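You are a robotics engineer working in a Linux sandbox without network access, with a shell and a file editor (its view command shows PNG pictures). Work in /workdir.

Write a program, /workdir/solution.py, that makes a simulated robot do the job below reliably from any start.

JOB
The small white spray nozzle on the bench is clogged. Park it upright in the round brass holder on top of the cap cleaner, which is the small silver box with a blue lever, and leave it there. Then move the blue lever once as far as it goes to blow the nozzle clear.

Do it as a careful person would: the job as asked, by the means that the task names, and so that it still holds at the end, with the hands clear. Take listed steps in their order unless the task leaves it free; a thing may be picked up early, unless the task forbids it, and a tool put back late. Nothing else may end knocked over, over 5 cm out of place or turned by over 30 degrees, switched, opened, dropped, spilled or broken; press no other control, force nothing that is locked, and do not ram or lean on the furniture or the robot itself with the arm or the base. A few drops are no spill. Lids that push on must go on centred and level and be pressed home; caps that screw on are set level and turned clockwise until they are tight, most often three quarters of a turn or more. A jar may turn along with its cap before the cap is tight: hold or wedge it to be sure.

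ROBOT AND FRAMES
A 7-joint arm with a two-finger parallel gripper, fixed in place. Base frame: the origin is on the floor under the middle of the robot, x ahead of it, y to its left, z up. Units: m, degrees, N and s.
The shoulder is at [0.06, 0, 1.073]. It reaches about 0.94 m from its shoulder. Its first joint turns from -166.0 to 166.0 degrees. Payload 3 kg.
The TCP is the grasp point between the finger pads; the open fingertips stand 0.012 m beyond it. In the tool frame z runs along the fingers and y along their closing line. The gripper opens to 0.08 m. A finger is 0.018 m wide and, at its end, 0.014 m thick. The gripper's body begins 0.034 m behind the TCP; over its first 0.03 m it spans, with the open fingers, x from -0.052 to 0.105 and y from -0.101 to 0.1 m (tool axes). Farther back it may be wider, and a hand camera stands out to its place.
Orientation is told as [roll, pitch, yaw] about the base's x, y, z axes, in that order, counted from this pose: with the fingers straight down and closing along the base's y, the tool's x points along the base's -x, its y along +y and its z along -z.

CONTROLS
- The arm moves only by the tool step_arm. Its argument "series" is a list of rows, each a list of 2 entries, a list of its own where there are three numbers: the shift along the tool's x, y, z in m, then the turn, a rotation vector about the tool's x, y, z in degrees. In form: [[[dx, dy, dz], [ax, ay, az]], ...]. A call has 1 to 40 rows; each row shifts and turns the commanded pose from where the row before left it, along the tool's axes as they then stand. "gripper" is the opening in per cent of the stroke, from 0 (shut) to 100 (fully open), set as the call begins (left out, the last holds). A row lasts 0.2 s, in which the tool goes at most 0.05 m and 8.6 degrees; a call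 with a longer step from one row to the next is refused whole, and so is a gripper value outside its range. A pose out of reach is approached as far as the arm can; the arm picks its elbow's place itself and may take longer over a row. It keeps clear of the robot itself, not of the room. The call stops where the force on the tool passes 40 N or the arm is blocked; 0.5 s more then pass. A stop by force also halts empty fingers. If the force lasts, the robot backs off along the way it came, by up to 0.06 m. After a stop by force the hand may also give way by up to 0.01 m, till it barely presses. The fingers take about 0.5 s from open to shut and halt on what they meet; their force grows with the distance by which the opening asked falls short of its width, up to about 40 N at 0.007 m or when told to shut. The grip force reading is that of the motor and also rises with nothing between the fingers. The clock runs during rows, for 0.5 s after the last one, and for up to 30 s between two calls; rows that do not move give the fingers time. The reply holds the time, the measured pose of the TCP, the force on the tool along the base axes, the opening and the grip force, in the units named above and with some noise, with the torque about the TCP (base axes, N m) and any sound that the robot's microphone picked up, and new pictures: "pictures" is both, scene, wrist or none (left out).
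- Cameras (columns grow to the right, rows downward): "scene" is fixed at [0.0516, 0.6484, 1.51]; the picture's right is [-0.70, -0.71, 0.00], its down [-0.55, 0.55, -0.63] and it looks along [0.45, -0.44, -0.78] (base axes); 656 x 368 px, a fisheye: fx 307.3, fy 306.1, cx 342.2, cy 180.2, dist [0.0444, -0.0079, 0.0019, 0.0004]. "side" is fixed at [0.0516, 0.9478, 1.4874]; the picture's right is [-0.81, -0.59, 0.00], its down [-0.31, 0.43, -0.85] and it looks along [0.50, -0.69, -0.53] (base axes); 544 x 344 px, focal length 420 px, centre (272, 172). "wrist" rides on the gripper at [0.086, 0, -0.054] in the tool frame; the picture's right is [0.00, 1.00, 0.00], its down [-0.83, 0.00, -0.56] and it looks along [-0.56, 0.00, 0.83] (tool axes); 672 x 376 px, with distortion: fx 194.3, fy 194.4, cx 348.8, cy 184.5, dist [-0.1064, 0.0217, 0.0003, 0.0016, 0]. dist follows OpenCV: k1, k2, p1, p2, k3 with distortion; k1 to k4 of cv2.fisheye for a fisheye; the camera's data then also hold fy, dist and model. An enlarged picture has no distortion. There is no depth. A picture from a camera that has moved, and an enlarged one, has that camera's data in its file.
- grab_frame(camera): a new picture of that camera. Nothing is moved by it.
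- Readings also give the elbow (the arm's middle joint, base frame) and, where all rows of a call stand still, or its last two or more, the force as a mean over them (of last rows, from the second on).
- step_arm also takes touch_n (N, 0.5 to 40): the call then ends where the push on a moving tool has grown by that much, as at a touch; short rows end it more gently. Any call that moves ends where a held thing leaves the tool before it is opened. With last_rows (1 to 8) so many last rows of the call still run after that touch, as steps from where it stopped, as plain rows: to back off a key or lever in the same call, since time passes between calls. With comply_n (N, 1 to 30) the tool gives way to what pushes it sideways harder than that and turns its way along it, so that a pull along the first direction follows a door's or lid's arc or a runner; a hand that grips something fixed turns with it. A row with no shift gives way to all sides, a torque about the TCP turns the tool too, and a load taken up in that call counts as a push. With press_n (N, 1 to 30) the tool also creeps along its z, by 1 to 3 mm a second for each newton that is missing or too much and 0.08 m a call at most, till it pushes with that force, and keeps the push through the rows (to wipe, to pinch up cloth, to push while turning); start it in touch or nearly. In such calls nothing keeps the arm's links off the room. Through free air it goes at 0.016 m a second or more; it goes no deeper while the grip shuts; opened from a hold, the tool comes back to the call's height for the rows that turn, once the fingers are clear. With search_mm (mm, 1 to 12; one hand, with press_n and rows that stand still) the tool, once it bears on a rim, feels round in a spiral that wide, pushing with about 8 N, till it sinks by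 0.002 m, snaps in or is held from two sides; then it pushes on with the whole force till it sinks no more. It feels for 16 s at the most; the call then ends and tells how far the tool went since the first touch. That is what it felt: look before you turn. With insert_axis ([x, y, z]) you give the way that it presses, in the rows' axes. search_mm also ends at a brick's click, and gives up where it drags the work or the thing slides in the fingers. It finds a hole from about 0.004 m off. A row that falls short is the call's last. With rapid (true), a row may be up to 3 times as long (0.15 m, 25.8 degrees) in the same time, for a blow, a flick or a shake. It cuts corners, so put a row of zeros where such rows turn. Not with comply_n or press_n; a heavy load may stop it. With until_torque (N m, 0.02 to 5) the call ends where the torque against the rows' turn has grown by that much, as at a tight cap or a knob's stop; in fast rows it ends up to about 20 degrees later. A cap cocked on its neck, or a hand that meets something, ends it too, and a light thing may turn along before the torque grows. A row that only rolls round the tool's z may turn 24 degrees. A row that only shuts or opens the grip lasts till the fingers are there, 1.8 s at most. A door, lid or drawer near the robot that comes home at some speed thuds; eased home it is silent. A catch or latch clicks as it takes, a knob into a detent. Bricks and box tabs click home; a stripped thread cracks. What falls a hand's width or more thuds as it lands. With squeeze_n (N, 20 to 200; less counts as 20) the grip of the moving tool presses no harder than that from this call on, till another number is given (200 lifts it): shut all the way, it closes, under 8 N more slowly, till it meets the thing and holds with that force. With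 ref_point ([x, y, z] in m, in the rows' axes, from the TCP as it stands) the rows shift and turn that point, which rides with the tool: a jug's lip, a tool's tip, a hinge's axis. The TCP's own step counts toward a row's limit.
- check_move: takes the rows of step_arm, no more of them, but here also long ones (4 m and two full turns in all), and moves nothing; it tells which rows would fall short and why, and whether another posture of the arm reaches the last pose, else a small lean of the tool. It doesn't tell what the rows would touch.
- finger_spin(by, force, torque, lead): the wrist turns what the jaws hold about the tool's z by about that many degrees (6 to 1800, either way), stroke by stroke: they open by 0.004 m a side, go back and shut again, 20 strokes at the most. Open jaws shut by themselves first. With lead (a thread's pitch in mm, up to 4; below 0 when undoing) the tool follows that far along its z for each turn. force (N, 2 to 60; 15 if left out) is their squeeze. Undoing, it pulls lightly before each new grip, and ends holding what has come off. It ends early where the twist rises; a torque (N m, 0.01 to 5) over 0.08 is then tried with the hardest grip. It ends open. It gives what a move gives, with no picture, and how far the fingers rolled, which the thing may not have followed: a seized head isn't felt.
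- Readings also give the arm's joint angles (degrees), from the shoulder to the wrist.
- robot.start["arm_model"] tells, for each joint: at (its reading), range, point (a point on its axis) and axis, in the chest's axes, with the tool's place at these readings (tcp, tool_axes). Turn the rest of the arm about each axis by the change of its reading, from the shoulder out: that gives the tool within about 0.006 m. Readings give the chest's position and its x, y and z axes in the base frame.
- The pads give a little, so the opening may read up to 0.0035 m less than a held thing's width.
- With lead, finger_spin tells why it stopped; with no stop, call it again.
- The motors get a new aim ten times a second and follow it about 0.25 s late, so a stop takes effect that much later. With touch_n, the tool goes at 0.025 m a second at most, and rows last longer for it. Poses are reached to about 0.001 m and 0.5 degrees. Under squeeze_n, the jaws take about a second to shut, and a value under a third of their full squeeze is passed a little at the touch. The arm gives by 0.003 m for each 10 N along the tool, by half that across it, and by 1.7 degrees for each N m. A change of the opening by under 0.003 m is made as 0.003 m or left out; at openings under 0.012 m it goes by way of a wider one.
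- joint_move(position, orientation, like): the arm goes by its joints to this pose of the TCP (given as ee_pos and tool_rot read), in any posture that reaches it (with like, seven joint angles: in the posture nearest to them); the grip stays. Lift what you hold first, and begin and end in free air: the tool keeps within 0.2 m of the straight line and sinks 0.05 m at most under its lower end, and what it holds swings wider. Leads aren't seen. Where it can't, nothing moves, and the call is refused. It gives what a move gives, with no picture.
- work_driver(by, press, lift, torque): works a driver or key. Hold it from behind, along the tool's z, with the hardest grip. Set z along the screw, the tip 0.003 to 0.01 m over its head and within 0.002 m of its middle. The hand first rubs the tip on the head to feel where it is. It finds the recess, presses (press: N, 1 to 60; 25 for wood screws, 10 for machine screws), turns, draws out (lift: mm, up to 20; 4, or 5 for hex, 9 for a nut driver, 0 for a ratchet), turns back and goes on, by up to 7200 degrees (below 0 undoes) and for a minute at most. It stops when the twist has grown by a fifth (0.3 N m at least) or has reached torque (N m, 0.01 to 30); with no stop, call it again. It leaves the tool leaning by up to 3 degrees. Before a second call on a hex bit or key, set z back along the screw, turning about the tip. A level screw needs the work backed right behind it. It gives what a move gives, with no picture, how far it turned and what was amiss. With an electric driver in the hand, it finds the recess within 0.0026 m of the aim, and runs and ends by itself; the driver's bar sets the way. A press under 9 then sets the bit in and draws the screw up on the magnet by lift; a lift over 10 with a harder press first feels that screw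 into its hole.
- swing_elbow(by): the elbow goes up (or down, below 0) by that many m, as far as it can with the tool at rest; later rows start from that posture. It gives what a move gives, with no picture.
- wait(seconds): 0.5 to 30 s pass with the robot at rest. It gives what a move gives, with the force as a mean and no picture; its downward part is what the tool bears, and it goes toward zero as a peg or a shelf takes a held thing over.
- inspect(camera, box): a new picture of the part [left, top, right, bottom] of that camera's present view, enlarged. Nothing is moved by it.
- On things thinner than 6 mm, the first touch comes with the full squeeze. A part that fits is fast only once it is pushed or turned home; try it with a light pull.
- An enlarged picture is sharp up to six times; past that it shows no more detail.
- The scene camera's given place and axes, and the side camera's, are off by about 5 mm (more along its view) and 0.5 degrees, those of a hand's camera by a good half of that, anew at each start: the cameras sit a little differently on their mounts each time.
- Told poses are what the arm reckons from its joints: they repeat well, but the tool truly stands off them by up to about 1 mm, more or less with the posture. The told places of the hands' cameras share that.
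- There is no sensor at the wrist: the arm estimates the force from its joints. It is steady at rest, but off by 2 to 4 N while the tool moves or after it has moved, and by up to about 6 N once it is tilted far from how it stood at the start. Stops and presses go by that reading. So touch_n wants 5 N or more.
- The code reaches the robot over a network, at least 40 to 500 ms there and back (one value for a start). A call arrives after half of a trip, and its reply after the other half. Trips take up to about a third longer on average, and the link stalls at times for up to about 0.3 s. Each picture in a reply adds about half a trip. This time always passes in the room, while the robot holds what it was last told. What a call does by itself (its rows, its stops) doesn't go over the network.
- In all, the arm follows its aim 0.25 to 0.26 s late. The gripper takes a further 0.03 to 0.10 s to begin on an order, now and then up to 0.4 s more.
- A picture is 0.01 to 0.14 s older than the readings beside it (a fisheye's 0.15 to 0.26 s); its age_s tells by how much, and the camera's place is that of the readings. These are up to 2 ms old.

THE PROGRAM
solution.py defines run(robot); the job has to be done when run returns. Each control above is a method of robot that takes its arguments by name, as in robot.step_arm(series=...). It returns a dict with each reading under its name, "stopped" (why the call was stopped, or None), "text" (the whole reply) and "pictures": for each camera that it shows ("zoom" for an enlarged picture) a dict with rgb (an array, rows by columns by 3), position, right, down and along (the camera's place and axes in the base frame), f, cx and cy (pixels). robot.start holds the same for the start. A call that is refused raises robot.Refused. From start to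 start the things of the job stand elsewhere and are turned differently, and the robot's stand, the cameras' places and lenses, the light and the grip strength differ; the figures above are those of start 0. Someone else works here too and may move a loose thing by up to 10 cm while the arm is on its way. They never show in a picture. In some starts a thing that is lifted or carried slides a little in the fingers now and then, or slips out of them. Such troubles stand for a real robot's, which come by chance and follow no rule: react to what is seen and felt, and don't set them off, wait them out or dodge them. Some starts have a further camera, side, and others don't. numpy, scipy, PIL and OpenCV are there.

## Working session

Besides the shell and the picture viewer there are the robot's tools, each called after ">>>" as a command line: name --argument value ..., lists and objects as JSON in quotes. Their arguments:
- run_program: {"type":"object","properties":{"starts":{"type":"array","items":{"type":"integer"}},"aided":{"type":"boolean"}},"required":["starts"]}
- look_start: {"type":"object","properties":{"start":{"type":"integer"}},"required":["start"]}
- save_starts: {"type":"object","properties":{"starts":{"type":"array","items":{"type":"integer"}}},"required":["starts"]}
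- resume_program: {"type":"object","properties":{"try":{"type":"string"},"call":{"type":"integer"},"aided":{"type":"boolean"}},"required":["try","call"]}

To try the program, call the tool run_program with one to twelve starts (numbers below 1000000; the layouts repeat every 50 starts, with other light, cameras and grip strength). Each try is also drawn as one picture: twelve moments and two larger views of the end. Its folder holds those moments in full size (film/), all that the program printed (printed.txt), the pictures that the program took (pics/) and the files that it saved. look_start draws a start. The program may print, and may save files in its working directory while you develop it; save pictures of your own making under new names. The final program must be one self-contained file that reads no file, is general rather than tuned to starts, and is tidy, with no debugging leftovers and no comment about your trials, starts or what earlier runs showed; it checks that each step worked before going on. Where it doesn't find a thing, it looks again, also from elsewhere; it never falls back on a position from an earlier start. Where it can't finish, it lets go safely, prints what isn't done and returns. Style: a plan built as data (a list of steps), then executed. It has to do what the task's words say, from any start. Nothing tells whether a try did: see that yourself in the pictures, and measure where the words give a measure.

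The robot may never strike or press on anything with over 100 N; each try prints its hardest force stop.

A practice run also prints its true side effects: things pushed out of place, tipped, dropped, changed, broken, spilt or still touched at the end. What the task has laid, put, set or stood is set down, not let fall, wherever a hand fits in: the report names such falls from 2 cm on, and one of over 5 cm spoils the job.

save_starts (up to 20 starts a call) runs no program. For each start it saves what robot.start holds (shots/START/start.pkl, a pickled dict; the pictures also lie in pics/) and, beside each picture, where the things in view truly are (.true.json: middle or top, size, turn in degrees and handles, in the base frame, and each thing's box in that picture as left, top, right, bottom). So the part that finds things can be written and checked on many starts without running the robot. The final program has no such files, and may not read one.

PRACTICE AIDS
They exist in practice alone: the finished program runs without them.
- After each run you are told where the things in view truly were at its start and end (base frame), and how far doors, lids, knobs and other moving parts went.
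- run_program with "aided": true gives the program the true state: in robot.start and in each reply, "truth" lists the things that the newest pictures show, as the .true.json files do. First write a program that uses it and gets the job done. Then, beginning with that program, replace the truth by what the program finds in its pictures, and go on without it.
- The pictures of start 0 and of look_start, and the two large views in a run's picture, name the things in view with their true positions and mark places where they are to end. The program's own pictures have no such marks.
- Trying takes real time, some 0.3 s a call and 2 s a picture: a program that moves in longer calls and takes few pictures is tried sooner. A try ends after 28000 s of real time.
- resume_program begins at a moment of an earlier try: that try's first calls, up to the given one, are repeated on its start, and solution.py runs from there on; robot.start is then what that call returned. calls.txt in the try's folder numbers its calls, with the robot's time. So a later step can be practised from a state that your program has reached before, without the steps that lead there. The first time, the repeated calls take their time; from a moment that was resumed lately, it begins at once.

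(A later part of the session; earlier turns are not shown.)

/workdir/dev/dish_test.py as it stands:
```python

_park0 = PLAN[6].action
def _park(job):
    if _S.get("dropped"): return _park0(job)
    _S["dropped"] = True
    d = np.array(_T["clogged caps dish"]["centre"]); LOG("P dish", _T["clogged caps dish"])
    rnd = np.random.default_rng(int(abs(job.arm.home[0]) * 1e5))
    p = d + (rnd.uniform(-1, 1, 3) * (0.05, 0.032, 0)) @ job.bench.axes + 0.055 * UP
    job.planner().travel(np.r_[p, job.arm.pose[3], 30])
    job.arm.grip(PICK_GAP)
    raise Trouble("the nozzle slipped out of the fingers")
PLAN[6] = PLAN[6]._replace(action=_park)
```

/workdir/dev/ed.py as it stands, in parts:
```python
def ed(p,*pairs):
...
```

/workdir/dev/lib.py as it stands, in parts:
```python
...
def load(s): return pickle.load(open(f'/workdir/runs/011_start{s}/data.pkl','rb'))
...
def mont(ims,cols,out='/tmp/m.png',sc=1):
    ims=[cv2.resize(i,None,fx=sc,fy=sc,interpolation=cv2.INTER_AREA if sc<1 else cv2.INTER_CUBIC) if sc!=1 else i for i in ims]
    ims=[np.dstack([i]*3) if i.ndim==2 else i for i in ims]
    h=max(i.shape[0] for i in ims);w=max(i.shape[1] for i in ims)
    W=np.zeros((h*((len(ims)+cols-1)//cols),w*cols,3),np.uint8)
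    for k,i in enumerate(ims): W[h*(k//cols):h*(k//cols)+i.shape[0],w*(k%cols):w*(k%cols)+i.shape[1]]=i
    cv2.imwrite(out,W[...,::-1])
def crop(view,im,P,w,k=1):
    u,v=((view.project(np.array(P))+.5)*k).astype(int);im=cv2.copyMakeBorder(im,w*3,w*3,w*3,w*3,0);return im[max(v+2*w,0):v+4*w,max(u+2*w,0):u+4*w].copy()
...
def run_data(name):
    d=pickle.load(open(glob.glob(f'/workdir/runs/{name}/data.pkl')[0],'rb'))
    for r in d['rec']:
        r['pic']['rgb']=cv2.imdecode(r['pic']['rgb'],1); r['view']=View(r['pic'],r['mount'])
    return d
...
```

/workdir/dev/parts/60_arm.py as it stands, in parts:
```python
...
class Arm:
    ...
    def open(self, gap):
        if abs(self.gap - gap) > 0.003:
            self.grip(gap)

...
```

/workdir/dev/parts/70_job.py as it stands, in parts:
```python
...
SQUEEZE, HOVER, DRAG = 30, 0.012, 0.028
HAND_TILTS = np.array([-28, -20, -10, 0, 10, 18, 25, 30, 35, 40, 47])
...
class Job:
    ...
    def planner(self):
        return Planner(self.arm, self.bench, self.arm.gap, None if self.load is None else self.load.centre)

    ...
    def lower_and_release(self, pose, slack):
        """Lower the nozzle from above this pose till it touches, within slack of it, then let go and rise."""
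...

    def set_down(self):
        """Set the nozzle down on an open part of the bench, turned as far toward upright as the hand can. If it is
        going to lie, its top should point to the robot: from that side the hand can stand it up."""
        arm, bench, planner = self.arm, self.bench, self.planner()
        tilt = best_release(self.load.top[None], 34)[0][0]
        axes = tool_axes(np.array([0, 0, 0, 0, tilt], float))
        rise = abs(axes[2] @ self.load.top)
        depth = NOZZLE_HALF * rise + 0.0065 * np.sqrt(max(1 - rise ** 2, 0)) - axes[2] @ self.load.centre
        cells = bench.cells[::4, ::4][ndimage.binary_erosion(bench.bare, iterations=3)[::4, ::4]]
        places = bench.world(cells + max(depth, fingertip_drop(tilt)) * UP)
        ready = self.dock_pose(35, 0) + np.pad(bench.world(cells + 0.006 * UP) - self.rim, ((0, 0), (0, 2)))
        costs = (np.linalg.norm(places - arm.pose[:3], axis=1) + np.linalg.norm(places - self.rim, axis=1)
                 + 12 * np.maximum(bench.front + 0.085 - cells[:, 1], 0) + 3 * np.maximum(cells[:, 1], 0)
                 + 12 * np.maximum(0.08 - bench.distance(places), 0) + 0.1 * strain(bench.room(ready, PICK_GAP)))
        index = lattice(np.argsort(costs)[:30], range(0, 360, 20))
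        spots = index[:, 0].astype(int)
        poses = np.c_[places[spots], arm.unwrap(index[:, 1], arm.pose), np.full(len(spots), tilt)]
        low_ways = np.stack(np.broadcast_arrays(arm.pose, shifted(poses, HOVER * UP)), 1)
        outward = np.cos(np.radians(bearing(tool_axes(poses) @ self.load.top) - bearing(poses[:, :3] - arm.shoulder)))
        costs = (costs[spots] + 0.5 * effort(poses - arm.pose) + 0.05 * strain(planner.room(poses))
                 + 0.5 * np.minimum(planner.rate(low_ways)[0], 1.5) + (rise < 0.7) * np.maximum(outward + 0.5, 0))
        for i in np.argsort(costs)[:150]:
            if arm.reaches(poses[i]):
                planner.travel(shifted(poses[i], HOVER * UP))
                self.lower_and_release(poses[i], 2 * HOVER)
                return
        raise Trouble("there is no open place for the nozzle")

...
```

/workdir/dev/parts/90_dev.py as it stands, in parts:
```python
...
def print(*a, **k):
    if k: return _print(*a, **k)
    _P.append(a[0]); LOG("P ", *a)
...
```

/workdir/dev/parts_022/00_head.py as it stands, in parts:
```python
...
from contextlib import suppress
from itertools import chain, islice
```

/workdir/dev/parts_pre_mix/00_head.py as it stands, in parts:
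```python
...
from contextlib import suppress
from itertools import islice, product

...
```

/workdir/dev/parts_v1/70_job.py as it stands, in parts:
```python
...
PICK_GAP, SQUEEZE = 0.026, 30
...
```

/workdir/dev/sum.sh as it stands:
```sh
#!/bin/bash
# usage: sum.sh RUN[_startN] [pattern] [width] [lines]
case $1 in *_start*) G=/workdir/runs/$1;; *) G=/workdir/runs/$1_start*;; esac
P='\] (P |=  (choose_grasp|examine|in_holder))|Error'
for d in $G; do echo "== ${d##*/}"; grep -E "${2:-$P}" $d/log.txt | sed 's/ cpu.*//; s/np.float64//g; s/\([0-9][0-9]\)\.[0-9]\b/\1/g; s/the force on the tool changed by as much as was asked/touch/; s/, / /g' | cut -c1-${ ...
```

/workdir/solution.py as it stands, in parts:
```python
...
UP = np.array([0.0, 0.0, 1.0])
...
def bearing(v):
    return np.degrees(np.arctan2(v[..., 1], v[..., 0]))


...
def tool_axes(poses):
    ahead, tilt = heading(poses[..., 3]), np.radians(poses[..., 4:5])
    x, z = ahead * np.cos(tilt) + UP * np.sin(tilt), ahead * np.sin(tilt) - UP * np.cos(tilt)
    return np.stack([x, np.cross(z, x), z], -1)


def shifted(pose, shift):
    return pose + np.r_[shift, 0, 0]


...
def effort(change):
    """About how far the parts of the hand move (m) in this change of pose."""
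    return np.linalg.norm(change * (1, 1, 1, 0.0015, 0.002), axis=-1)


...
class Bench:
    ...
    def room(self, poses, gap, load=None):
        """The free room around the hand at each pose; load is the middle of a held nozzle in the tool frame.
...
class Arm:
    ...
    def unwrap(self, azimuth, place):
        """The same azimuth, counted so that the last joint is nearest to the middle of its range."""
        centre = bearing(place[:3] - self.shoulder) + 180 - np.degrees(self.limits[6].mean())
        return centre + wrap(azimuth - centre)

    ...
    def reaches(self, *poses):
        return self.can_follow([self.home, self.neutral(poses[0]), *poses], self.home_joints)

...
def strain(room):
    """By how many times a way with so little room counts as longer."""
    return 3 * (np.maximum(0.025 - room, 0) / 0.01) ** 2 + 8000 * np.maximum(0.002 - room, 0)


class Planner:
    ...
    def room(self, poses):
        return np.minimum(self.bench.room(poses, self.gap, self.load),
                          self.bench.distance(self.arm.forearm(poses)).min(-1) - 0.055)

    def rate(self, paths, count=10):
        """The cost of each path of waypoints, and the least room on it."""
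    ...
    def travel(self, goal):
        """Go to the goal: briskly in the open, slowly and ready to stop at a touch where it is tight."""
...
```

>>> run_program --starts '[221,121,204,228,207,235]' --aided true

```text
start 221: the program ran to its end; ended at 434 s after 240 calls; force stops 0; side effects: none; picture: runs/028_start221/film.png
truly, at the start (base frame, m): clogged nozzle middle [0.508, 0.083, 0.887], turned 105.0 degrees; cap cleaner spigot top [0.59, 0.07, 0.944], turned 180.0 degrees; cap cleaner air lever middle [0.597, 0.014, 0.977], turned to -0.0 degrees (shut 0.0, open 35.0); compressor switch middle [0.676, -0.38, 1.059], turned to -0.0 degrees (shut 0.0, open 50.0); clogged caps dish middle [0.45, -0.188, 0.888], turned -90.0 degrees; compressor drain valve middle [0.633, -0.4, 0.949], turned to 0.0 degrees (shut 0.0, open 90.0)
truly, at the end (base frame, m): clogged nozzle middle [0.59, 0.07, 0.951], turned -4.0 degrees; cap cleaner spigot top [0.59, 0.07, 0.944], turned 180.0 degrees; cap cleaner air lever middle [0.597, 0.014, 0.977], turned to -0.0 degrees (shut 0.0, open 35.0); ink bottle cap middle [0.43, 0.29, 1.021], turned -90.0 degrees; ink bottle middle [0.43, 0.29, 0.947], turned -90.0 degrees; ink bottle cap middle [0.43, 0.37, 1.021], turned -90.0 degrees; ink mixer cup middle [0.63, 0.31, 0.975], slid to -0.0 (shut 0.0, open 0.005); ink bottle middle [0.43, 0.37, 0.947], turned -90.0 degrees; clogged caps dish middle [0.45, -0.188, 0.888], turned -90.0 degrees; ink mixer switch middle [0.542, 0.34, 0.906], turned to -0.0 degrees (shut 0.0, open 50.0)
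truly, parts that move: cap cleaner air lever turns from 0 (shut) to 35 (open) degrees: -0 at the start, -0 to 35 on the way, -0 at the end; compressor switch turns from 0 (shut) to 50 (open) degrees: -0 at the start, -0 to -0 on the way, -0 at the end; compressor drain valve turns from 0 (shut) to 90 (open) degrees: 0 at the start, 0 to 0 on the way, 0 at the end; ink mixer cup slides from 0 (shut) to 5 (open) mm: -0 at the start, -0 to -0 on the way, -0 at the end; ink mixer switch turns from 0 (shut) to 50 (open) degrees: -0 at the start, -0 to -0 on the way, -0 at the end; black tint pump slides from 0 (shut) to 13 (open) mm: -0 at the start, -0 to -0 on the way, -0 at the end; yellow tint pump slides from 0 (shut) to 13 (open) mm: -0 at the start, -0 to -0 on the way, -0 at the end; right aerosol bench drawer slides from 0 (shut) to 360 (open) mm: 0 at the start, 0 to 0 on the way, 0 at the end
433.6 2 s been moved once to its stop.

start 121: the program ran to its end; ended at 250 s after 133 calls; force stops 0; side effects: none; picture: runs/028_start121/film.png
truly, at the start (base frame, m): clogged nozzle middle [0.508, 0.083, 0.887], turned 105.0 degrees; cap cleaner spigot top [0.59, 0.07, 0.944], turned 180.0 degrees; cap cleaner air lever middle [0.597, 0.014, 0.977], turned to -0.0 degrees (shut 0.0, open 35.0); clogged caps dish middle [0.45, -0.188, 0.888], turned -90.0 degrees; compressor switch middle [0.676, -0.38, 1.059], turned to -0.0 degrees (shut 0.0, open 50.0); compressor drain valve middle [0.633, -0.4, 0.949], turned to 0.0 degrees (shut 0.0, open 90.0)
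truly, at the end (base frame, m): clogged nozzle middle [0.59, 0.07, 0.951], turned -175.0 degrees; cap cleaner spigot top [0.59, 0.07, 0.944], turned 180.0 degrees; cap cleaner air lever middle [0.597, 0.014, 0.977], turned to -0.0 degrees (shut 0.0, open 35.0); ink bottle cap middle [0.43, 0.29, 1.021], turned -90.0 degrees; ink bottle middle [0.43, 0.29, 0.947], turned -90.0 degrees; ink bottle cap middle [0.43, 0.37, 1.021], turned -90.0 degrees; ink mixer cup middle [0.63, 0.31, 0.975], slid to -0.0 (shut 0.0, open 0.005); ink bottle middle [0.43, 0.37, 0.947], turned -90.0 degrees; clogged caps dish middle [0.45, -0.188, 0.888], turned -90.0 degrees; ink mixer switch middle [0.542, 0.34, 0.906], turned to -0.0 degrees (shut 0.0, open 50.0)
truly, parts that move: cap cleaner air lever turns from 0 (shut) to 35 (open) degrees: -0 at the start, -0 to 35 on the way, -0 at the end; compressor switch turns from 0 (shut) to 50 (open) degrees: -0 at the start, -0 to -0 on the way, -0 at the end; compressor drain valve turns from 0 (shut) to 90 (open) degrees: 0 at the start, 0 to 0 on the way, 0 at the end; ink mixer cup slides from 0 (shut) to 5 (open) mm: -0 at the start, -0 to -0 on the way, -0 at the end; ink mixer switch turns from 0 (shut) to 50 (open) degrees: -0 at the start, -0 to -0 on the way, -0 at the end; black tint pump slides from 0 (shut) to 13 (open) mm: -0 at the start, -0 to -0 on the way, -0 at the end; blue tint pump slides from 0 (shut) to 13 (open) mm: -0 at the start, -0 to -0 on the way, -0 at the end; yellow tint pump slides from 0 (shut) to 13 (open) mm: -0 at the start, -0 to -0 on the way, -0 at the end
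250.1 1 s been moved once to its stop.

start 204: the program ran to its end; ended at 589 s after 309 calls; force stops 0; side effects: none; picture: runs/028_start204/film.png
truly, at the start (base frame, m): clogged nozzle middle [0.167, 0.622, 0.887], turned 4.0 degrees; cap cleaner spigot top [0.297, 0.537, 0.944], turned -135.0 degrees; cap cleaner air lever middle [0.341, 0.503, 0.977], turned to -0.0 degrees (shut 0.0, open 35.0); ink bottle cap middle [0.028, 0.58, 1.021], turned -45.0 degrees; ink bottle cap middle [-0.028, 0.636, 1.021], turned -45.0 degrees; ink bottle middle [0.028, 0.58, 0.947], turned -45.0 degrees; ink bottle middle [-0.028, 0.636, 0.947], turned -45.0 degrees; stirring stick middle [-0.173, 0.774, 0.988], turned -45.0 degrees; stirring stick middle [-0.138, 0.81, 0.988], turned -45.0 degrees
truly, at the end (base frame, m): clogged nozzle middle [0.296, 0.537, 0.951], turned 140.0 degrees; cap cleaner spigot top [0.297, 0.537, 0.944], turned -135.0 degrees; cap cleaner air lever middle [0.341, 0.503, 0.977], turned to -0.0 degrees (shut 0.0, open 35.0); ink bottle cap middle [0.028, 0.58, 1.021], turned -45.0 degrees; ink bottle middle [0.028, 0.58, 0.947], turned -45.0 degrees; ink bottle cap middle [-0.028, 0.636, 1.021], turned -45.0 degrees; clogged caps dish middle [0.363, 0.321, 0.888], turned -45.0 degrees; ink mixer cup middle [0.155, 0.735, 0.975], slid to -0.0 (shut 0.0, open 0.005); ink bottle middle [-0.028, 0.636, 0.947], turned -45.0 degrees; ink mixer switch middle [0.072, 0.694, 0.906], turned to -0.0 degrees (shut 0.0, open 50.0)
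truly, parts that move: cap cleaner air lever turns from 0 (shut) to 35 (open) degrees: -0 at the start, -0 to 35 on the way, -0 at the end; ink mixer cup slides from 0 (shut) to 5 (open) mm: -0 at the start, -0 to -0 on the way, -0 at the end; ink mixer switch turns from 0 (shut) to 50 (open) degrees: -0 at the start, -0 to -0 on the way, -0 at the end; compressor switch turns from 0 (shut) to 50 (open) degrees: -0 at the start, -0 to -0 on the way, -0 at the end; compressor drain valve turns from 0 (shut) to 90 (open) degrees: 0 at the start, 0 to 0 on the way, 0 at the end; black tint pump slides from 0 (shut) to 13 (open) mm: -0 at the start, -0 to -0 on the way, -0 at the end; blue tint pump slides from 0 (shut) to 13 (open) mm: -0 at the start, -0 to -0 on the way, -0 at the end; yellow tint pump slides from 0 (shut) to 13 (open) mm: -0 at the start, -0 to -0 on the way, -0 at the end
589.0 3 s been moved once to its stop.

start 228: the program ran to its end; ended at 355 s after 150 calls; force stops 0; side effects: none; picture: runs/028_start228/film.png
truly, at the start (base frame, m): clogged nozzle middle [0.379, -0.708, 0.887], turned -47.0 degrees; cap cleaner spigot top [0.37, -0.59, 0.944], turned 90.0 degrees; cap cleaner air lever middle [0.314, -0.597, 0.977], turned to -0.0 degrees (shut 0.0, open 35.0); ink bottle cap middle [0.59, -0.43, 1.021], turned -180.0 degrees; ink bottle middle [0.59, -0.43, 0.947], turned -180.0 degrees; ink bottle cap middle [0.67, -0.43, 1.021], turned -180.0 degrees; ink bottle middle [0.67, -0.43, 0.947], turned -180.0 degrees
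truly, at the end (base frame, m): clogged nozzle middle [0.371, -0.589, 0.951], turned -166.0 degrees; cap cleaner spigot top [0.37, -0.59, 0.944], turned 90.0 degrees; cap cleaner air lever middle [0.314, -0.597, 0.977], turned to -0.0 degrees (shut 0.0, open 35.0); ink bottle cap middle [0.59, -0.43, 1.021], turned -180.0 degrees; ink bottle middle [0.59, -0.43, 0.947], turned -180.0 degrees; ink bottle cap middle [0.67, -0.43, 1.021], turned -180.0 degrees; ink mixer cup middle [0.61, -0.63, 0.975], slid to -0.0 (shut 0.0, open 0.005); clogged caps dish middle [0.17, -0.531, 0.888], turned -180.0 degrees; ink bottle middle [0.67, -0.43, 0.947], turned -180.0 degrees; ink mixer switch middle [0.64, -0.541, 0.906], turned to -0.0 degrees (shut 0.0, open 50.0)
truly, parts that move: cap cleaner air lever turns from 0 (shut) to 35 (open) degrees: -0 at the start, -0 to 35 on the way, -0 at the end; ink mixer cup slides from 0 (shut) to 5 (open) mm: -0 at the start, -0 to -0 on the way, -0 at the end; ink mixer switch turns from 0 (shut) to 50 (open) degrees: -0 at the start, -0 to -0 on the way, -0 at the end; compressor switch turns from 0 (shut) to 50 (open) degrees: -0 at the start, -0 to -0 on the way, -0 at the end; compressor drain valve turns from 0 (shut) to 90 (open) degrees: 0 at the start, 0 to 0 on the way, 0 at the end; black tint pump slides from 0 (shut) to 13 (open) mm: -0 at the start, -0 to -0 on the way, -0 at the end; blue tint pump slides from 0 (shut) to 13 (open) mm: -0 at the start, -0 to -0 on the way, -0 at the end; right aerosol bench drawer slides from 0 (shut) to 360 (open) mm: 0 at the start, 0 to 0 on the way, 0 at the end
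355.1 1 s been moved once to its stop.

start 207: the program ran to its end; ended at 480 s after 211 calls; force stops 0; side effects: none; picture: runs/028_start207/film.png
truly, at the start (base frame, m): clogged nozzle middle [0.013, 0.672, 0.887], turned -28.0 degrees; cap cleaner spigot top [0.368, 0.537, 0.944], turned -135.0 degrees; cap cleaner air lever middle [0.412, 0.503, 0.977], turned to -0.0 degrees (shut 0.0, open 35.0); ink bottle cap middle [0.042, 0.636, 1.021], turned -45.0 degrees; ink bottle cap middle [0.099, 0.58, 1.021], turned -45.0 degrees; stirring stick middle [-0.103, 0.774, 0.988], turned -45.0 degrees; ink bottle middle [0.042, 0.636, 0.947], turned -45.0 degrees; ink bottle middle [0.099, 0.58, 0.947], turned -45.0 degrees; stirring stick middle [-0.067, 0.81, 0.988], turned -45.0 degrees; black tint pump middle [0.127, 0.94, 1.224], slid to -0.0 (shut 0.0, open 0.013)
truly, at the end (base frame, m): clogged nozzle middle [0.366, 0.538, 0.951], turned -107.0 degrees; cap cleaner spigot top [0.368, 0.537, 0.944], turned -135.0 degrees; cap cleaner air lever middle [0.412, 0.503, 0.977], turned to -0.0 degrees (shut 0.0, open 35.0); ink bottle cap middle [0.099, 0.58, 1.021], turned -45.0 degrees; clogged caps dish middle [0.349, 0.358, 0.888], turned -45.0 degrees; ink bottle middle [0.099, 0.58, 0.947], turned -45.0 degrees; ink bottle cap middle [0.042, 0.636, 1.021], turned -45.0 degrees; ink mixer cup middle [0.226, 0.735, 0.975], slid to -0.0 (shut 0.0, open 0.005); ink bottle middle [0.042, 0.636, 0.947], turned -45.0 degrees; ink mixer switch middle [0.142, 0.694, 0.906], turned to -0.0 degrees (shut 0.0, open 50.0)
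truly, parts that move: cap cleaner air lever turns from 0 (shut) to 35 (open) degrees: -0 at the start, -0 to 35 on the way, -0 at the end; black tint pump slides from 0 (shut) to 13 (open) mm: -0 at the start, -0 to -0 on the way, -0 at the end; ink mixer cup slides from 0 (shut) to 5 (open) mm: -0 at the start, -0 to -0 on the way, -0 at the end; ink mixer switch turns from 0 (shut) to 50 (open) degrees: -0 at the start, -0 to -0 on the way, -0 at the end; compressor switch turns from 0 (shut) to 50 (open) degrees: -0 at the start, -0 to -0 on the way, -0 at the end; compressor drain valve turns from 0 (shut) to 90 (open) degrees: 0 at the start, 0 to 0 on the way, 0 at the end; blue tint pump slides from 0 (shut) to 13 (open) mm: -0 at the start, -0 to -0 on the way, -0 at the end; yellow tint pump slides from 0 (shut) to 13 (open) mm: -0 at the start, -0 to -0 on the way, -0 at the end
479.9 2 s been moved once to its stop.

start 235: the program ran to its end; ended at 3415 s after 1905 calls; force stops 0; side effects: clogged cap tipped; picture: runs/028_start235/film.png
truly, at the start (base frame, m): clogged nozzle middle [0.383, 0.257, 0.887], turned -51.0 degrees; cap cleaner spigot top [0.59, 0.12, 0.944], turned 180.0 degrees; cap cleaner air lever middle [0.597, 0.064, 0.977], turned to -0.0 degrees (shut 0.0, open 35.0); compressor switch middle [0.676, -0.33, 1.059], turned to -0.0 degrees (shut 0.0, open 50.0); clogged caps dish middle [0.45, -0.141, 0.888], turned -90.0 degrees
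truly, at the end (base frame, m): clogged nozzle middle [0.443, 0.091, 0.887], turned 90.0 degrees; cap cleaner spigot top [0.59, 0.12, 0.944], turned 180.0 degrees; cap cleaner air lever middle [0.597, 0.064, 0.977], turned to -0.0 degrees (shut 0.0, open 35.0); ink bottle cap middle [0.43, 0.34, 1.021], turned -90.0 degrees; ink bottle middle [0.43, 0.34, 0.947], turned -90.0 degrees; ink bottle cap middle [0.43, 0.42, 1.021], turned -90.0 degrees; ink mixer cup middle [0.63, 0.36, 0.975], slid to -0.0 (shut 0.0, open 0.005); ink bottle middle [0.43, 0.42, 0.947], turned -90.0 degrees; clogged caps dish middle [0.45, -0.141, 0.888], turned -90.0 degrees; ink mixer switch middle [0.542, 0.39, 0.906], turned to -0.0 degrees (shut 0.0, open 50.0)
truly, parts that move: cap cleaner air lever turns from 0 (shut) to 35 (open) degrees: -0 at the start, -0 to -0 on the way, -0 at the end; compressor switch turns from 0 (shut) to 50 (open) degrees: -0 at the start, -0 to -0 on the way, -0 at the end; ink mixer cup slides from 0 (shut) to 5 (open) mm: -0 at the start, -0 to -0 on the way, -0 at the end; ink mixer switch turns from 0 (shut) to 50 (open) degrees: -0 at the start, -0 to -0 on the way, -0 at the end; compressor drain valve turns from 0 (shut) to 90 (open) degrees: 0 at the start, 0 to 0 on the way, 0 at the end; black tint pump slides from 0 (shut) to 13 (open) mm: -0 at the start, -0 to -0 on the way, -0 at the end; blue tint pump slides from 0 (shut) to 13 (open) mm: -0 at the start, -0 to -0 on the way, -0 at the end; yellow tint pump slides from 0 (shut) to 13 (open) mm: -0 at the start, -0 to -0 on the way, -0 at the end
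3415.4 13 e holder; take the hand clear.
```

```bash
cd /workdir; dev/sum.sh 028_start235 '\] (P |! |> (drag|clear)|=  (choose_grasp|examine|in_holder|find_outlet))|Error|joint_move|passed|40 N' 170 60;  dev/sum.sh 028_start204 '\] (P |! |> (drag|clear)|=  (choose_grasp|examine|in_holder))|Error|joint_move|passed|40 N' 170 36
```

```text
== 028_start235
[  64] > clear_hand
[  81] =  find_outlet {1: (0.0 None) -1: (0.0 None)}
[  81] =  examine ([-136 -208 11] None)
[ 106] =  find_outlet {1: (0.57 [-0.9 -0.4 0.0]) -1: (0.46 [-0.9 -0.3 0.0])}
[ 106] =  examine ([-59 -213 11] ([-57 -211 7.8] [0.0 0.0 1.0]))
[ 106] =  choose_grasp (([-57 -211 20] 50 35) 0 'gap' 26 'room' 23 0.03)
[ 120] P dish {'name': 'clogged caps dish' 'centre': [0.45 -0.141 0.888] 'size': [0.13 0.09 0.016] 'yaw': -90 'tilt': 0 'foot_top_z': [0.88 0.896]}
[ 129] P  Could not park the nozzle in the holder: the nozzle slipped out of the fingers.
[ 140] =  find_outlet {1: (0.0 None) -1: (0.0 None)}
[ 140] =  examine ([272 -140 7.5] None)
[ 166] =  find_outlet {1: (0.61 [0.0 -0.0 1.0]) -1: (0.32 [0.0 -0.0 1.0])}
[ 166] =  examine ([221 -165 11] ([223 -159 10] [0.95 0.3 -0.02]))
[ 166] =  choose_grasp ?? 'NoneType' object is not subscriptable
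[ 206] =  choose_grasp ?? 'NoneType' object is not subscriptable
[ 206] > drag
[ 243] =  find_outlet {1: (0.83 [0.0 -0.0 1.0]) -1: (0.42 [0.0 -0.0 1.0])}
[ 243] =  examine ([237 -145 10] ([243 -140 11] [0.95 0.3 -0.01]))
[ 243] =  choose_grasp (([243 -140 17] 18 0) 2 'gap' 26 'room' 25 0.73)
[ 284] =  find_outlet {1: (0.36 [0.4 -0.4 0.8]) -1: (0.74 [0.4 -0.4 0.8])}
[ 284] =  examine ([108 -150 6.6] ([108 -147 6.6] [-0.64 -0.76 -0.0]))
[ 284] =  choose_grasp (([108 -147 15] 50 47) 2 'gap' 26 'room' 29 0.72)
[ 321] =  find_outlet {1: (0.0 None) -1: (0.05 [-0.1 -0.1 1.0])}
[ 321] =  examine ([105 -152 6.7] None)
[ 347] =  find_outlet {1: (0.42 [0.5 -0.8 0.3]) -1: (0.82 [0.5 -0.8 0.3])}
[ 347] =  examine ([104 -151 11] ([106 -151 7.5] [-0.87 -0.49 0.0]))
[ 347] =  choose_grasp (([106 -151 16] 30 40) 2 'gap' 26 'room' 35 0.72)
[ 378] =  find_outlet {1: (0.41 [0.5 -0.8 -0.4]) -1: (0.77 [0.5 -0.8 -0.4])}
[ 378] =  examine ([106 -151 7.5] ([107 -150 7.7] [-0.86 -0.5 0.01]))
[ 378] =  choose_grasp (([107 -150 16] 31 47) 2 'gap' 26 'room' 32 0.72)
[ 409] =  find_outlet {1: (0.29 [0.2 -0.3 -0.9]) -1: (0.59 [0.3 -0.5 -0.9])}
[ 409] =  examine ([105 -151 7.5] ([108 -156 7.7] [-0.87 -0.5 -0.0]))
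[ 409] =  choose_grasp (([108 -156 16] 30 40) 2 'gap' 26 'room' 40 0.72)
[ 441] =  find_outlet {1: (0.03 [-0.0 0.1 -1.0]) -1: (0.04 [-0.1 0.2 -1.0])}
[ 449] =  find_outlet {1: (0.12 [-0.3 0.5 -0.8]) -1: (0.3 [0.1 -0.2 -1.0])}
[ 455] =  find_outlet {1: (0.09 [0.3 -0.6 -0.7]) -1: (0.18 [-0.1 0.2 -1.0])}
[ 455] =  examine ([106 -150 7.5] ([107 -151 7.2] [-0.87 -0.5 -0.01]))
[ 455] =  choose_grasp (([107 -151 16] 30 47) 2 'gap' 26 'room' 31 0.72)
[ 488] =  find_outlet {1: (0.13 [-0.3 0.6 -0.7]) -1: (0.3 [-0.2 0.5 -0.8])}
[ 496] =  find_outlet {1: (0.37 [-0.2 0.5 -0.8]) -1: (0.68 [-0.2 0.5 -0.8])}
[ 496] =  examine ([106 -151 7.4] ([106 -151 7.5] [-0.89 -0.46 0.0]))
[ 496] !  present_nozzle the nozzle does not stand free
[ 496] P  Could not stand the nozzle where it can be taken: the nozzle does not stand free.
[ 504] =  find_outlet {1: (0.3 [-0.2 0.4 -0.9]) -1: (0.59 [-0.2 0.4 -0.9])}
[ 504] =  examine ([106 -151 7.5] ([106 -150 7.3] [-0.85 -0.53 -0.03]))
[ 504] =  choose_grasp (([106 -150 16] 32 47) 2 'gap' 26 'room' 31 0.73)
[ 541] =  find_outlet {1: (0.31 [-0.5 0.8 -0.3]) -1: (0.63 [-0.4 0.7 -0.5])}
[ 541] =  examine ([106 -153 6.6] ([105 -152 7.4] [-0.88 -0.48 -0.01]))
[ 541] =  choose_grasp (([105 -152 16] 29 40) 2 'gap' 26 'room' 35 0.72)
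[ 574] =  find_outlet {1: (0.33 [-0.5 0.8 0.3]) -1: (0.6 [-0.5 0.8 0.3])}
[ 574] =  examine ([106 -151 6.8] ([107 -150 6.8] [-0.87 -0.49 0.0]))
[ 574] =  choose_grasp (([107 -150 15] 30 40) 2 'gap' 26 'room' 35 0.72)
[ 608] =  find_outlet {1: (0.16 [-0.2 0.4 0.9]) -1: (0.3 [-0.2 0.5 0.9])}
[ 616] =  find_outlet {1: (0.39 [-0.2 0.5 0.8]) -1: (0.85 [-0.2 0.5 0.8])}
[ 616] =  examine ([106 -153 6.1] ([107 -151 7.7] [-0.91 -0.41 0.0]))
[ 616] =  choose_grasp (([107 -151 16] 24 40) 2 'gap' 26 'room' 31 0.72)
[ 648] =  find_outlet {1: (0.3 [0.0 -0.1 1.0]) -1: (0.61 [-0.0 0.0 1.0])}
[ 648] =  examine ([106 -151 7.5] ([108 -150 7.1] [-0.87 -0.5 -0.0]))
[ 648] =  choose_grasp (([108 -150 16] 30 35) 2 'gap' 26 'room' 33 0.72)
[ 679] =  find_outlet {1: (0.31 [0.0 -0.0 1.0]) -1: (0.59 [-0.0 -0.1 1.0])}
[ 679] =  examine ([107 -150 7.4] ([109 -150 2.8] [0.5 -0.86 -0.03]))
== 028_start204
[  76] =  examine ([-150 -32 11] ([-151 -32 7.2] [-0.0 -0.0 1.0]))
[  76] =  choose_grasp (([-151 -32 20] 190 35) 0 'gap' 26 'room' 7.7 0.57)
[ 107] =  choose_grasp (([-148 -31 20] 190 35) 0 'gap' 26 'room' 13 0.38)
[ 135] P dish {'name': 'clogged caps dish' 'centre': [0.363 0.321 0.888] 'size': [0.13 0.09 0.016] 'yaw': -45 'tilt': 0 'foot_top_z': [0.88 0.896]}
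[ 145] P  Could not park the nozzle in the holder: the nozzle slipped out of the fingers.
[ 166] =  examine ([228 -88 7.5] ([241 -82 10] [-0.0 0.0 -1.0]))
[ 166] =  examine ([216 -87 7.5] ([241 -82 10] [-0.0 0.0 -1.0]))
[ 166] =  choose_grasp (([239 -84 23] 45 35) 2 'gap' 26 'room' -2.9 4.75)
[ 195] =  choose_grasp (([239 -84 23] 50 35) 2 'gap' 26 'room' -2.6 4.6)
[ 195] > drag
[ 244] =  examine ([227 -96 10] ([221 -102 11] [-0.0 -0.0 -1.0]))
[ 244] =  choose_grasp (([221 -102 24] 35 -28) 2 'gap' 26 'room' 26 0.83)
[ 282] =  examine ([337 -154 9.6] ([345 -153 6.8] [-0.95 0.31 0.01]))
[ 282] =  choose_grasp (([342 -155 15] 207 -28) 1 'gap' 26 'room' 25 0.5)
[ 303] !  set_down the nozzle slipped out of the fingers
[ 303] !  present_nozzle the nozzle slipped out of the fingers
[ 303] P  Could not stand the nozzle where it can be taken: the nozzle slipped out of the fingers.
[ 314] =  examine ([351 -149 7.5] ([349 -148 6.6] [0.94 -0.34 0.02]))
[ 314] =  choose_grasp (([351 -147 15] 25 -28) 1 'gap' 26 'room' 39 0.48)
[ 359] =  examine ([378 -146 8.2] ([377 -147 6.5] [0.0 -0.0 1.0]))
[ 359] =  choose_grasp (([377 -147 19] 45 35) 0 'gap' 26 'room' 30 0.04)
[ 384] !  park the nozzle slipped out of the fingers
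[ 384] P  Could not park the nozzle in the holder: the nozzle slipped out of the fingers.
[ 395] =  examine ([297 -149 7.5] None)
[ 427] =  examine ([352 -122 11] ([354 -123 7.2] [-0.0 0.0 -1.0]))
[ 427] =  choose_grasp (([354 -123 20] 35 -28) 2 'gap' 26 'room' 25 0.84)
[ 459] =  examine ([378 -137 9.9] ([377 -134 6.8] [0.15 -0.99 0.02]))
[ 459] =  choose_grasp (([379 -136 16] 324 -28) 1 'gap' 26 'room' 39 0.49)
[ 502] =  examine ([376 -135 8.5] ([376 -135 7.3] [0.0 -0.0 1.0]))
[ 502] =  choose_grasp (([376 -135 20] 45 35) 0 'gap' 26 'room' 31 0.04)
[ 538] =  in_holder ([0.2 -1.0 72] 'err[0.2 -1.0 2.3]t0')
[ 583] =  in_holder ([-0.0 -1.0 72] 'err[-0.1 -0.9 2.3]t0')
[ 583] > clear_hand
[ 589] P  The nozzle stands in the holder and the lever has been moved once to its stop.
```

```bash
cd /workdir; cat dev/lib.py | head -40; ls runs/028_start235 runs/028_start235/pics | head -20; python3 - <<'E'
import pickle
d=pickle.load(open('runs/028_start235/data.pkl','rb'))
print([k for k in d['truth']])
print([(i,r['tag']) for i,r in enumerate(d['rec'][:50])])
E
```

```text
import glob, pickle, json, sys, numpy as np, cv2, time
np.set_printoptions(precision=4,suppress=True,linewidth=170)
for f in sorted(glob.glob('/workdir/dev/parts/[0-8]*.py')): exec(compile(open(f).read(),f,'exec'))
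SURV=[0,1,5,7,9,16,21,28,29,39]
def load(s): return pickle.load(open(f'/workdir/runs/011_start{s}/data.pkl','rb'))
def truth(rep): return {t['name']:t for t in (rep['truth'] if isinstance(rep['truth'],list) else rep['truth']['things'])}
def alltruth(data):
    T={}
    for tag,r in data:
        if r.get('truth'): T.update(truth(r))
    return T
def pic(rep): return rep['pictures'].get('zoom') or rep['pictures']['wrist']
def draw(view,parts,col=(0,255,0),im=None,k=1):
    im=cv2.resize(view.rgb,None,fx=k,fy=k,interpolation=cv2.INTER_CUBIC) if im is None else im
    for c in parts:
        h=cv2.convexHull(((view.project(c[0] if isinstance(c,tuple) else c)+.5)*k-.5).astype(np.float32))
        cv2.polylines(im,[(h*16).astype(np.int32)],True,col,1,cv2.LINE_AA,4)
    return im
def mont(ims,cols,out='/tmp/m.png',sc=1):
    ims=[cv2.resize(i,None,fx=sc,fy=sc,interpolation=cv2.INTER_AREA if sc<1 else cv2.INTER_CUBIC) if sc!=1 else i for i in ims]
    ims=[np.dstack([i]*3) if i.ndim==2 else i for i in ims]
    h=max(i.shape[0] for i in ims);w=max(i.shape[1] for i in ims)
    W=np.zeros((h*((len(ims)+cols-1)//cols),w*cols,3),np.uint8)
    for k,i in enumerate(ims): W[h*(k//cols):h*(k//cols)+i.shape[0],w*(k%cols):w*(k%cols)+i.shape[1]]=i
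    cv2.imwrite(out,W[...,::-1])
def crop(view,im,P,w,k=1):
    u,v=((view.project(np.array(P))+.5)*k).astype(int);im=cv2.copyMakeBorder(im,w*3,w*3,w*3,w*3,0);return im[max(v+2*w,0):v+4*w,max(u+2*w,0):u+4*w].copy()
def frame_of(T):
    sp=np.array(T['cap cleaner spigot']['top']);a=np.radians(T['cap cleaner spigot']['yaw']+90);U=np.array([np.cos(a),np.sin(a),0])
    U2=np.array(T['cap cleaner air lever']['axis'])
    if U@U2<0.9: U=U2/np.linalg.norm(U2)
    return np.array([sp[0],sp[1],.88]),U,np.cross(UP,U)
def jet(x): return cv2.applyColorMap(np.clip(np.nan_to_num(x)*255,0,255).astype(np.uint8),cv2.COLORMAP_TURBO)[...,::-1]
def top(a): return np.ascontiguousarray(a.swapaxes(0,1)[::-1])
def mount_of(D): return np.r_[camera_shift([pic(r) for t,r in D[:4]],.08)[0],0,0,0]
def run_data(name):
    d=pickle.load(open(glob.glob(f'/workdir/runs/{name}/data.pkl')[0],'rb'))
    for r in d['rec']:
        r['pic']['rgb']=cv2.imdecode(r['pic']['rgb'],1); r['view']=View(r['pic'],r['mount'])
    return d
runs/028_start235:
calls.txt
data.pkl
film
film.png
log.txt
pics
printed.txt
solution.py

runs/028_start235/pics:
000_scene.json
000_scene.png
000_side.json
000_side.png
000_wrist.json
000_wrist.png
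002_wrist.json
002_wrist.png
005_wrist.json
['clogged nozzle', 'cap cleaner spigot', 'cap cleaner air lever', 'compressor switch', 'clogged caps dish', 'ink bottle cap', 'ink bottle', 'ink mixer cup', 'ink mixer switch', 'compressor drain valve', 'stirring stick', 'black tint pump', 'blue tint pump', 'yellow tint pump', 'ink mixer cord', 'right aerosol bench drawer', 'compressor cord']
[(0, 'find_cleaner'), (1, 'find_cleaner'), (2, 'find_cleaner'), (3, 'find_cleaner'), (4, 'find_cleaner'), (5, 'survey'), (6, 'survey'), (7, 'survey'), (8, 'survey'), (9, 'survey'), (10, 'survey'), (11, 'survey'), (12, 'survey'), (13, 'survey'), (14, 'survey'), (15, 'survey'), (16, 'survey'), (17, 'survey'), (18, 'survey'), (19, 'measure_holder'), (20, 'examine'), (21, 'examine'), (22, 'look_round'), (23, 'look_round'), (24, 'look_round'), (25, 'examine'), (26, 'examine'), (27, 'check_place'), (28, 'check_load'), (29, 'examine'), (30, 'examine'), (31, 'look_round'), (32, 'look_round'), (33, 'look_round'), (34, 'examine'), (35, 'examine'), (36, 'look_round'), (37, 'look_round'), (38, 'look_round'), (39, 'look_round'), (40, 'look_round'), (41, 'look_round'), (42, 'examine'), (43, 'examine'), (44, 'check_place'), (45, 'check_load'), (46, 'examine'), (47, 'examine'), (48, 'check_place'), (49, 'check_load')]
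```

```bash
cd /workdir/dev; python3 - <<'E'
from lib import *
d=run_data('028_start235')
P=[.45,-.141,.888]
ims=[]
for i in (5,31,36,38):
    v=d['rec'][i]['view']; ims.append(cv2.resize(crop(v,v.rgb,P,60),(400,400),interpolation=cv2.INTER_CUBIC))
for i in (34,42):
    ims.append(cv2.resize(d['rec'][i]['view'].rgb,(400,224)))
mont(ims,3)
E
```

```text
(no output)
```

View /tmp/m.png

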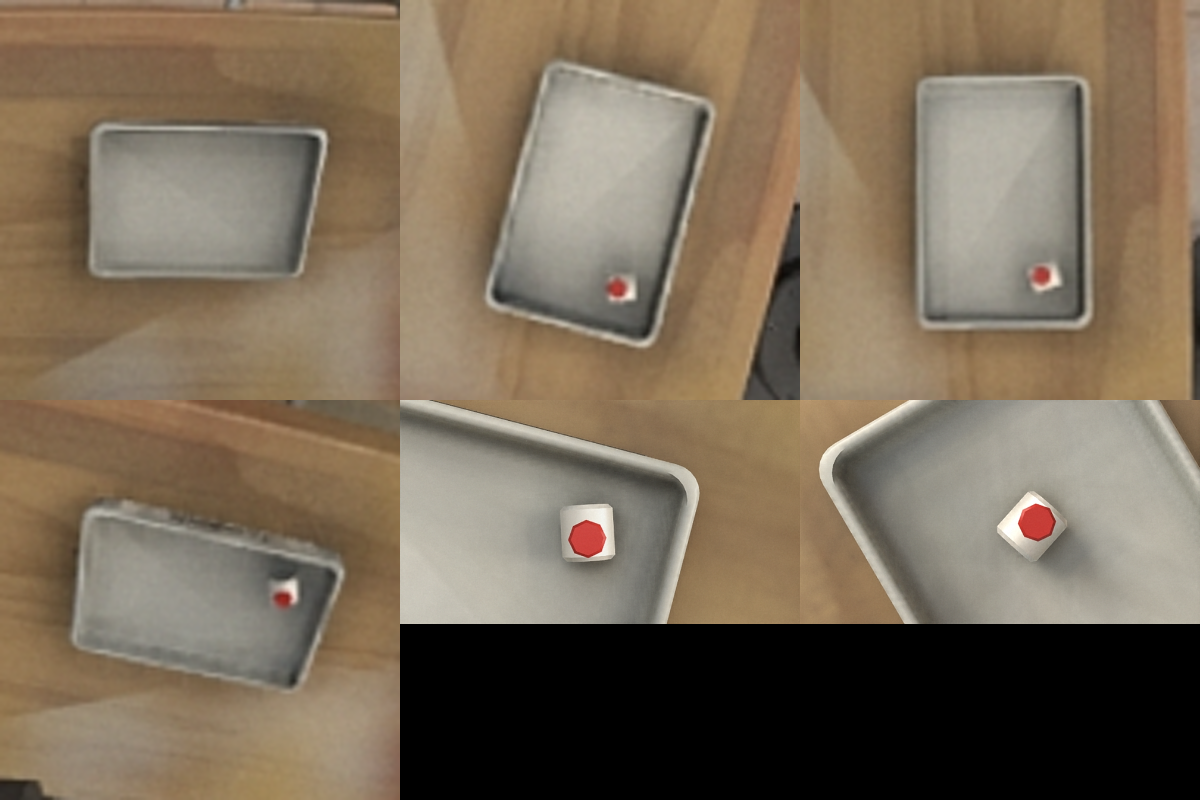

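```bash
cd /workdir/dev; cat parts/00_head.py; python3 - <<'E'
from ed import ed
ed('70_job.py',
'''    def set_down(self):
        """Set the nozzle down on an open part of the bench, turned as far toward upright as the hand can. If it is
        going to lie, its top should point to the robot: from that side the hand can stand it up."""
''',
'''    def can_stand_up(self, release):
        """Whether the held nozzle, let go at this pose to lie there, can be taken again so as to stand it up."""
        azimuths = self.arm.unwrap(bearing(tool_axes(release) @ self.load.top) + np.array([0, 180]), release)
        poses = np.c_[np.tile(release[:3], (2, 1)), azimuths, HAND_TILTS[[0, -1]]]
        return any(map(self.arm.reaches, poses[self.bench.room(shifted(poses, 0.004 * UP), PICK_GAP) > 0.02]))

    def set_down(self):
        """Set the nozzle down on an open part of the bench, turned as far toward upright as the hand can."""
''',
("        outward = np.cos","                planner.travel(shifted(poses[i], HOVER * UP))"),
"""        order = np.argsort(costs[spots] + 0.5 * effort(poses - arm.pose) + 0.05 * strain(planner.room(poses))
                           + 0.5 * np.minimum(planner.rate(low_ways)[0], 1.5))
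        handy = (pose for pose in poses[order[:400]] if rise > 0.7 or self.can_stand_up(pose))
        for pose in chain(handy, poses[order[:150]]):
            if arm.reaches(pose):
""",
"""                planner.travel(shifted(poses[i], HOVER * UP))
                self.lower_and_release(poses[i], 2 * HOVER)
""","""                planner.travel(shifted(pose, HOVER * UP))
                self.lower_and_release(pose, 2 * HOVER)
""")
ed('00_head.py',"import islice","import chain, islice")
E
./build.sh; cat dish_test.py >> ../solution.py
```

```text
"""Park the clogged spray nozzle in the cap cleaner's holder and move the cleaner's lever once to its stop.

All is found with the hand camera: the cleaner by its plate, holder and lever, the room over the bench from
wide views, the nozzle by its outline and its red outlet. The steps are listed in PLAN at the end.
"""
from collections import namedtuple
from contextlib import suppress
from itertools import islice, product

import cv2
import numpy as np
1702 /workdir/solution.py
```

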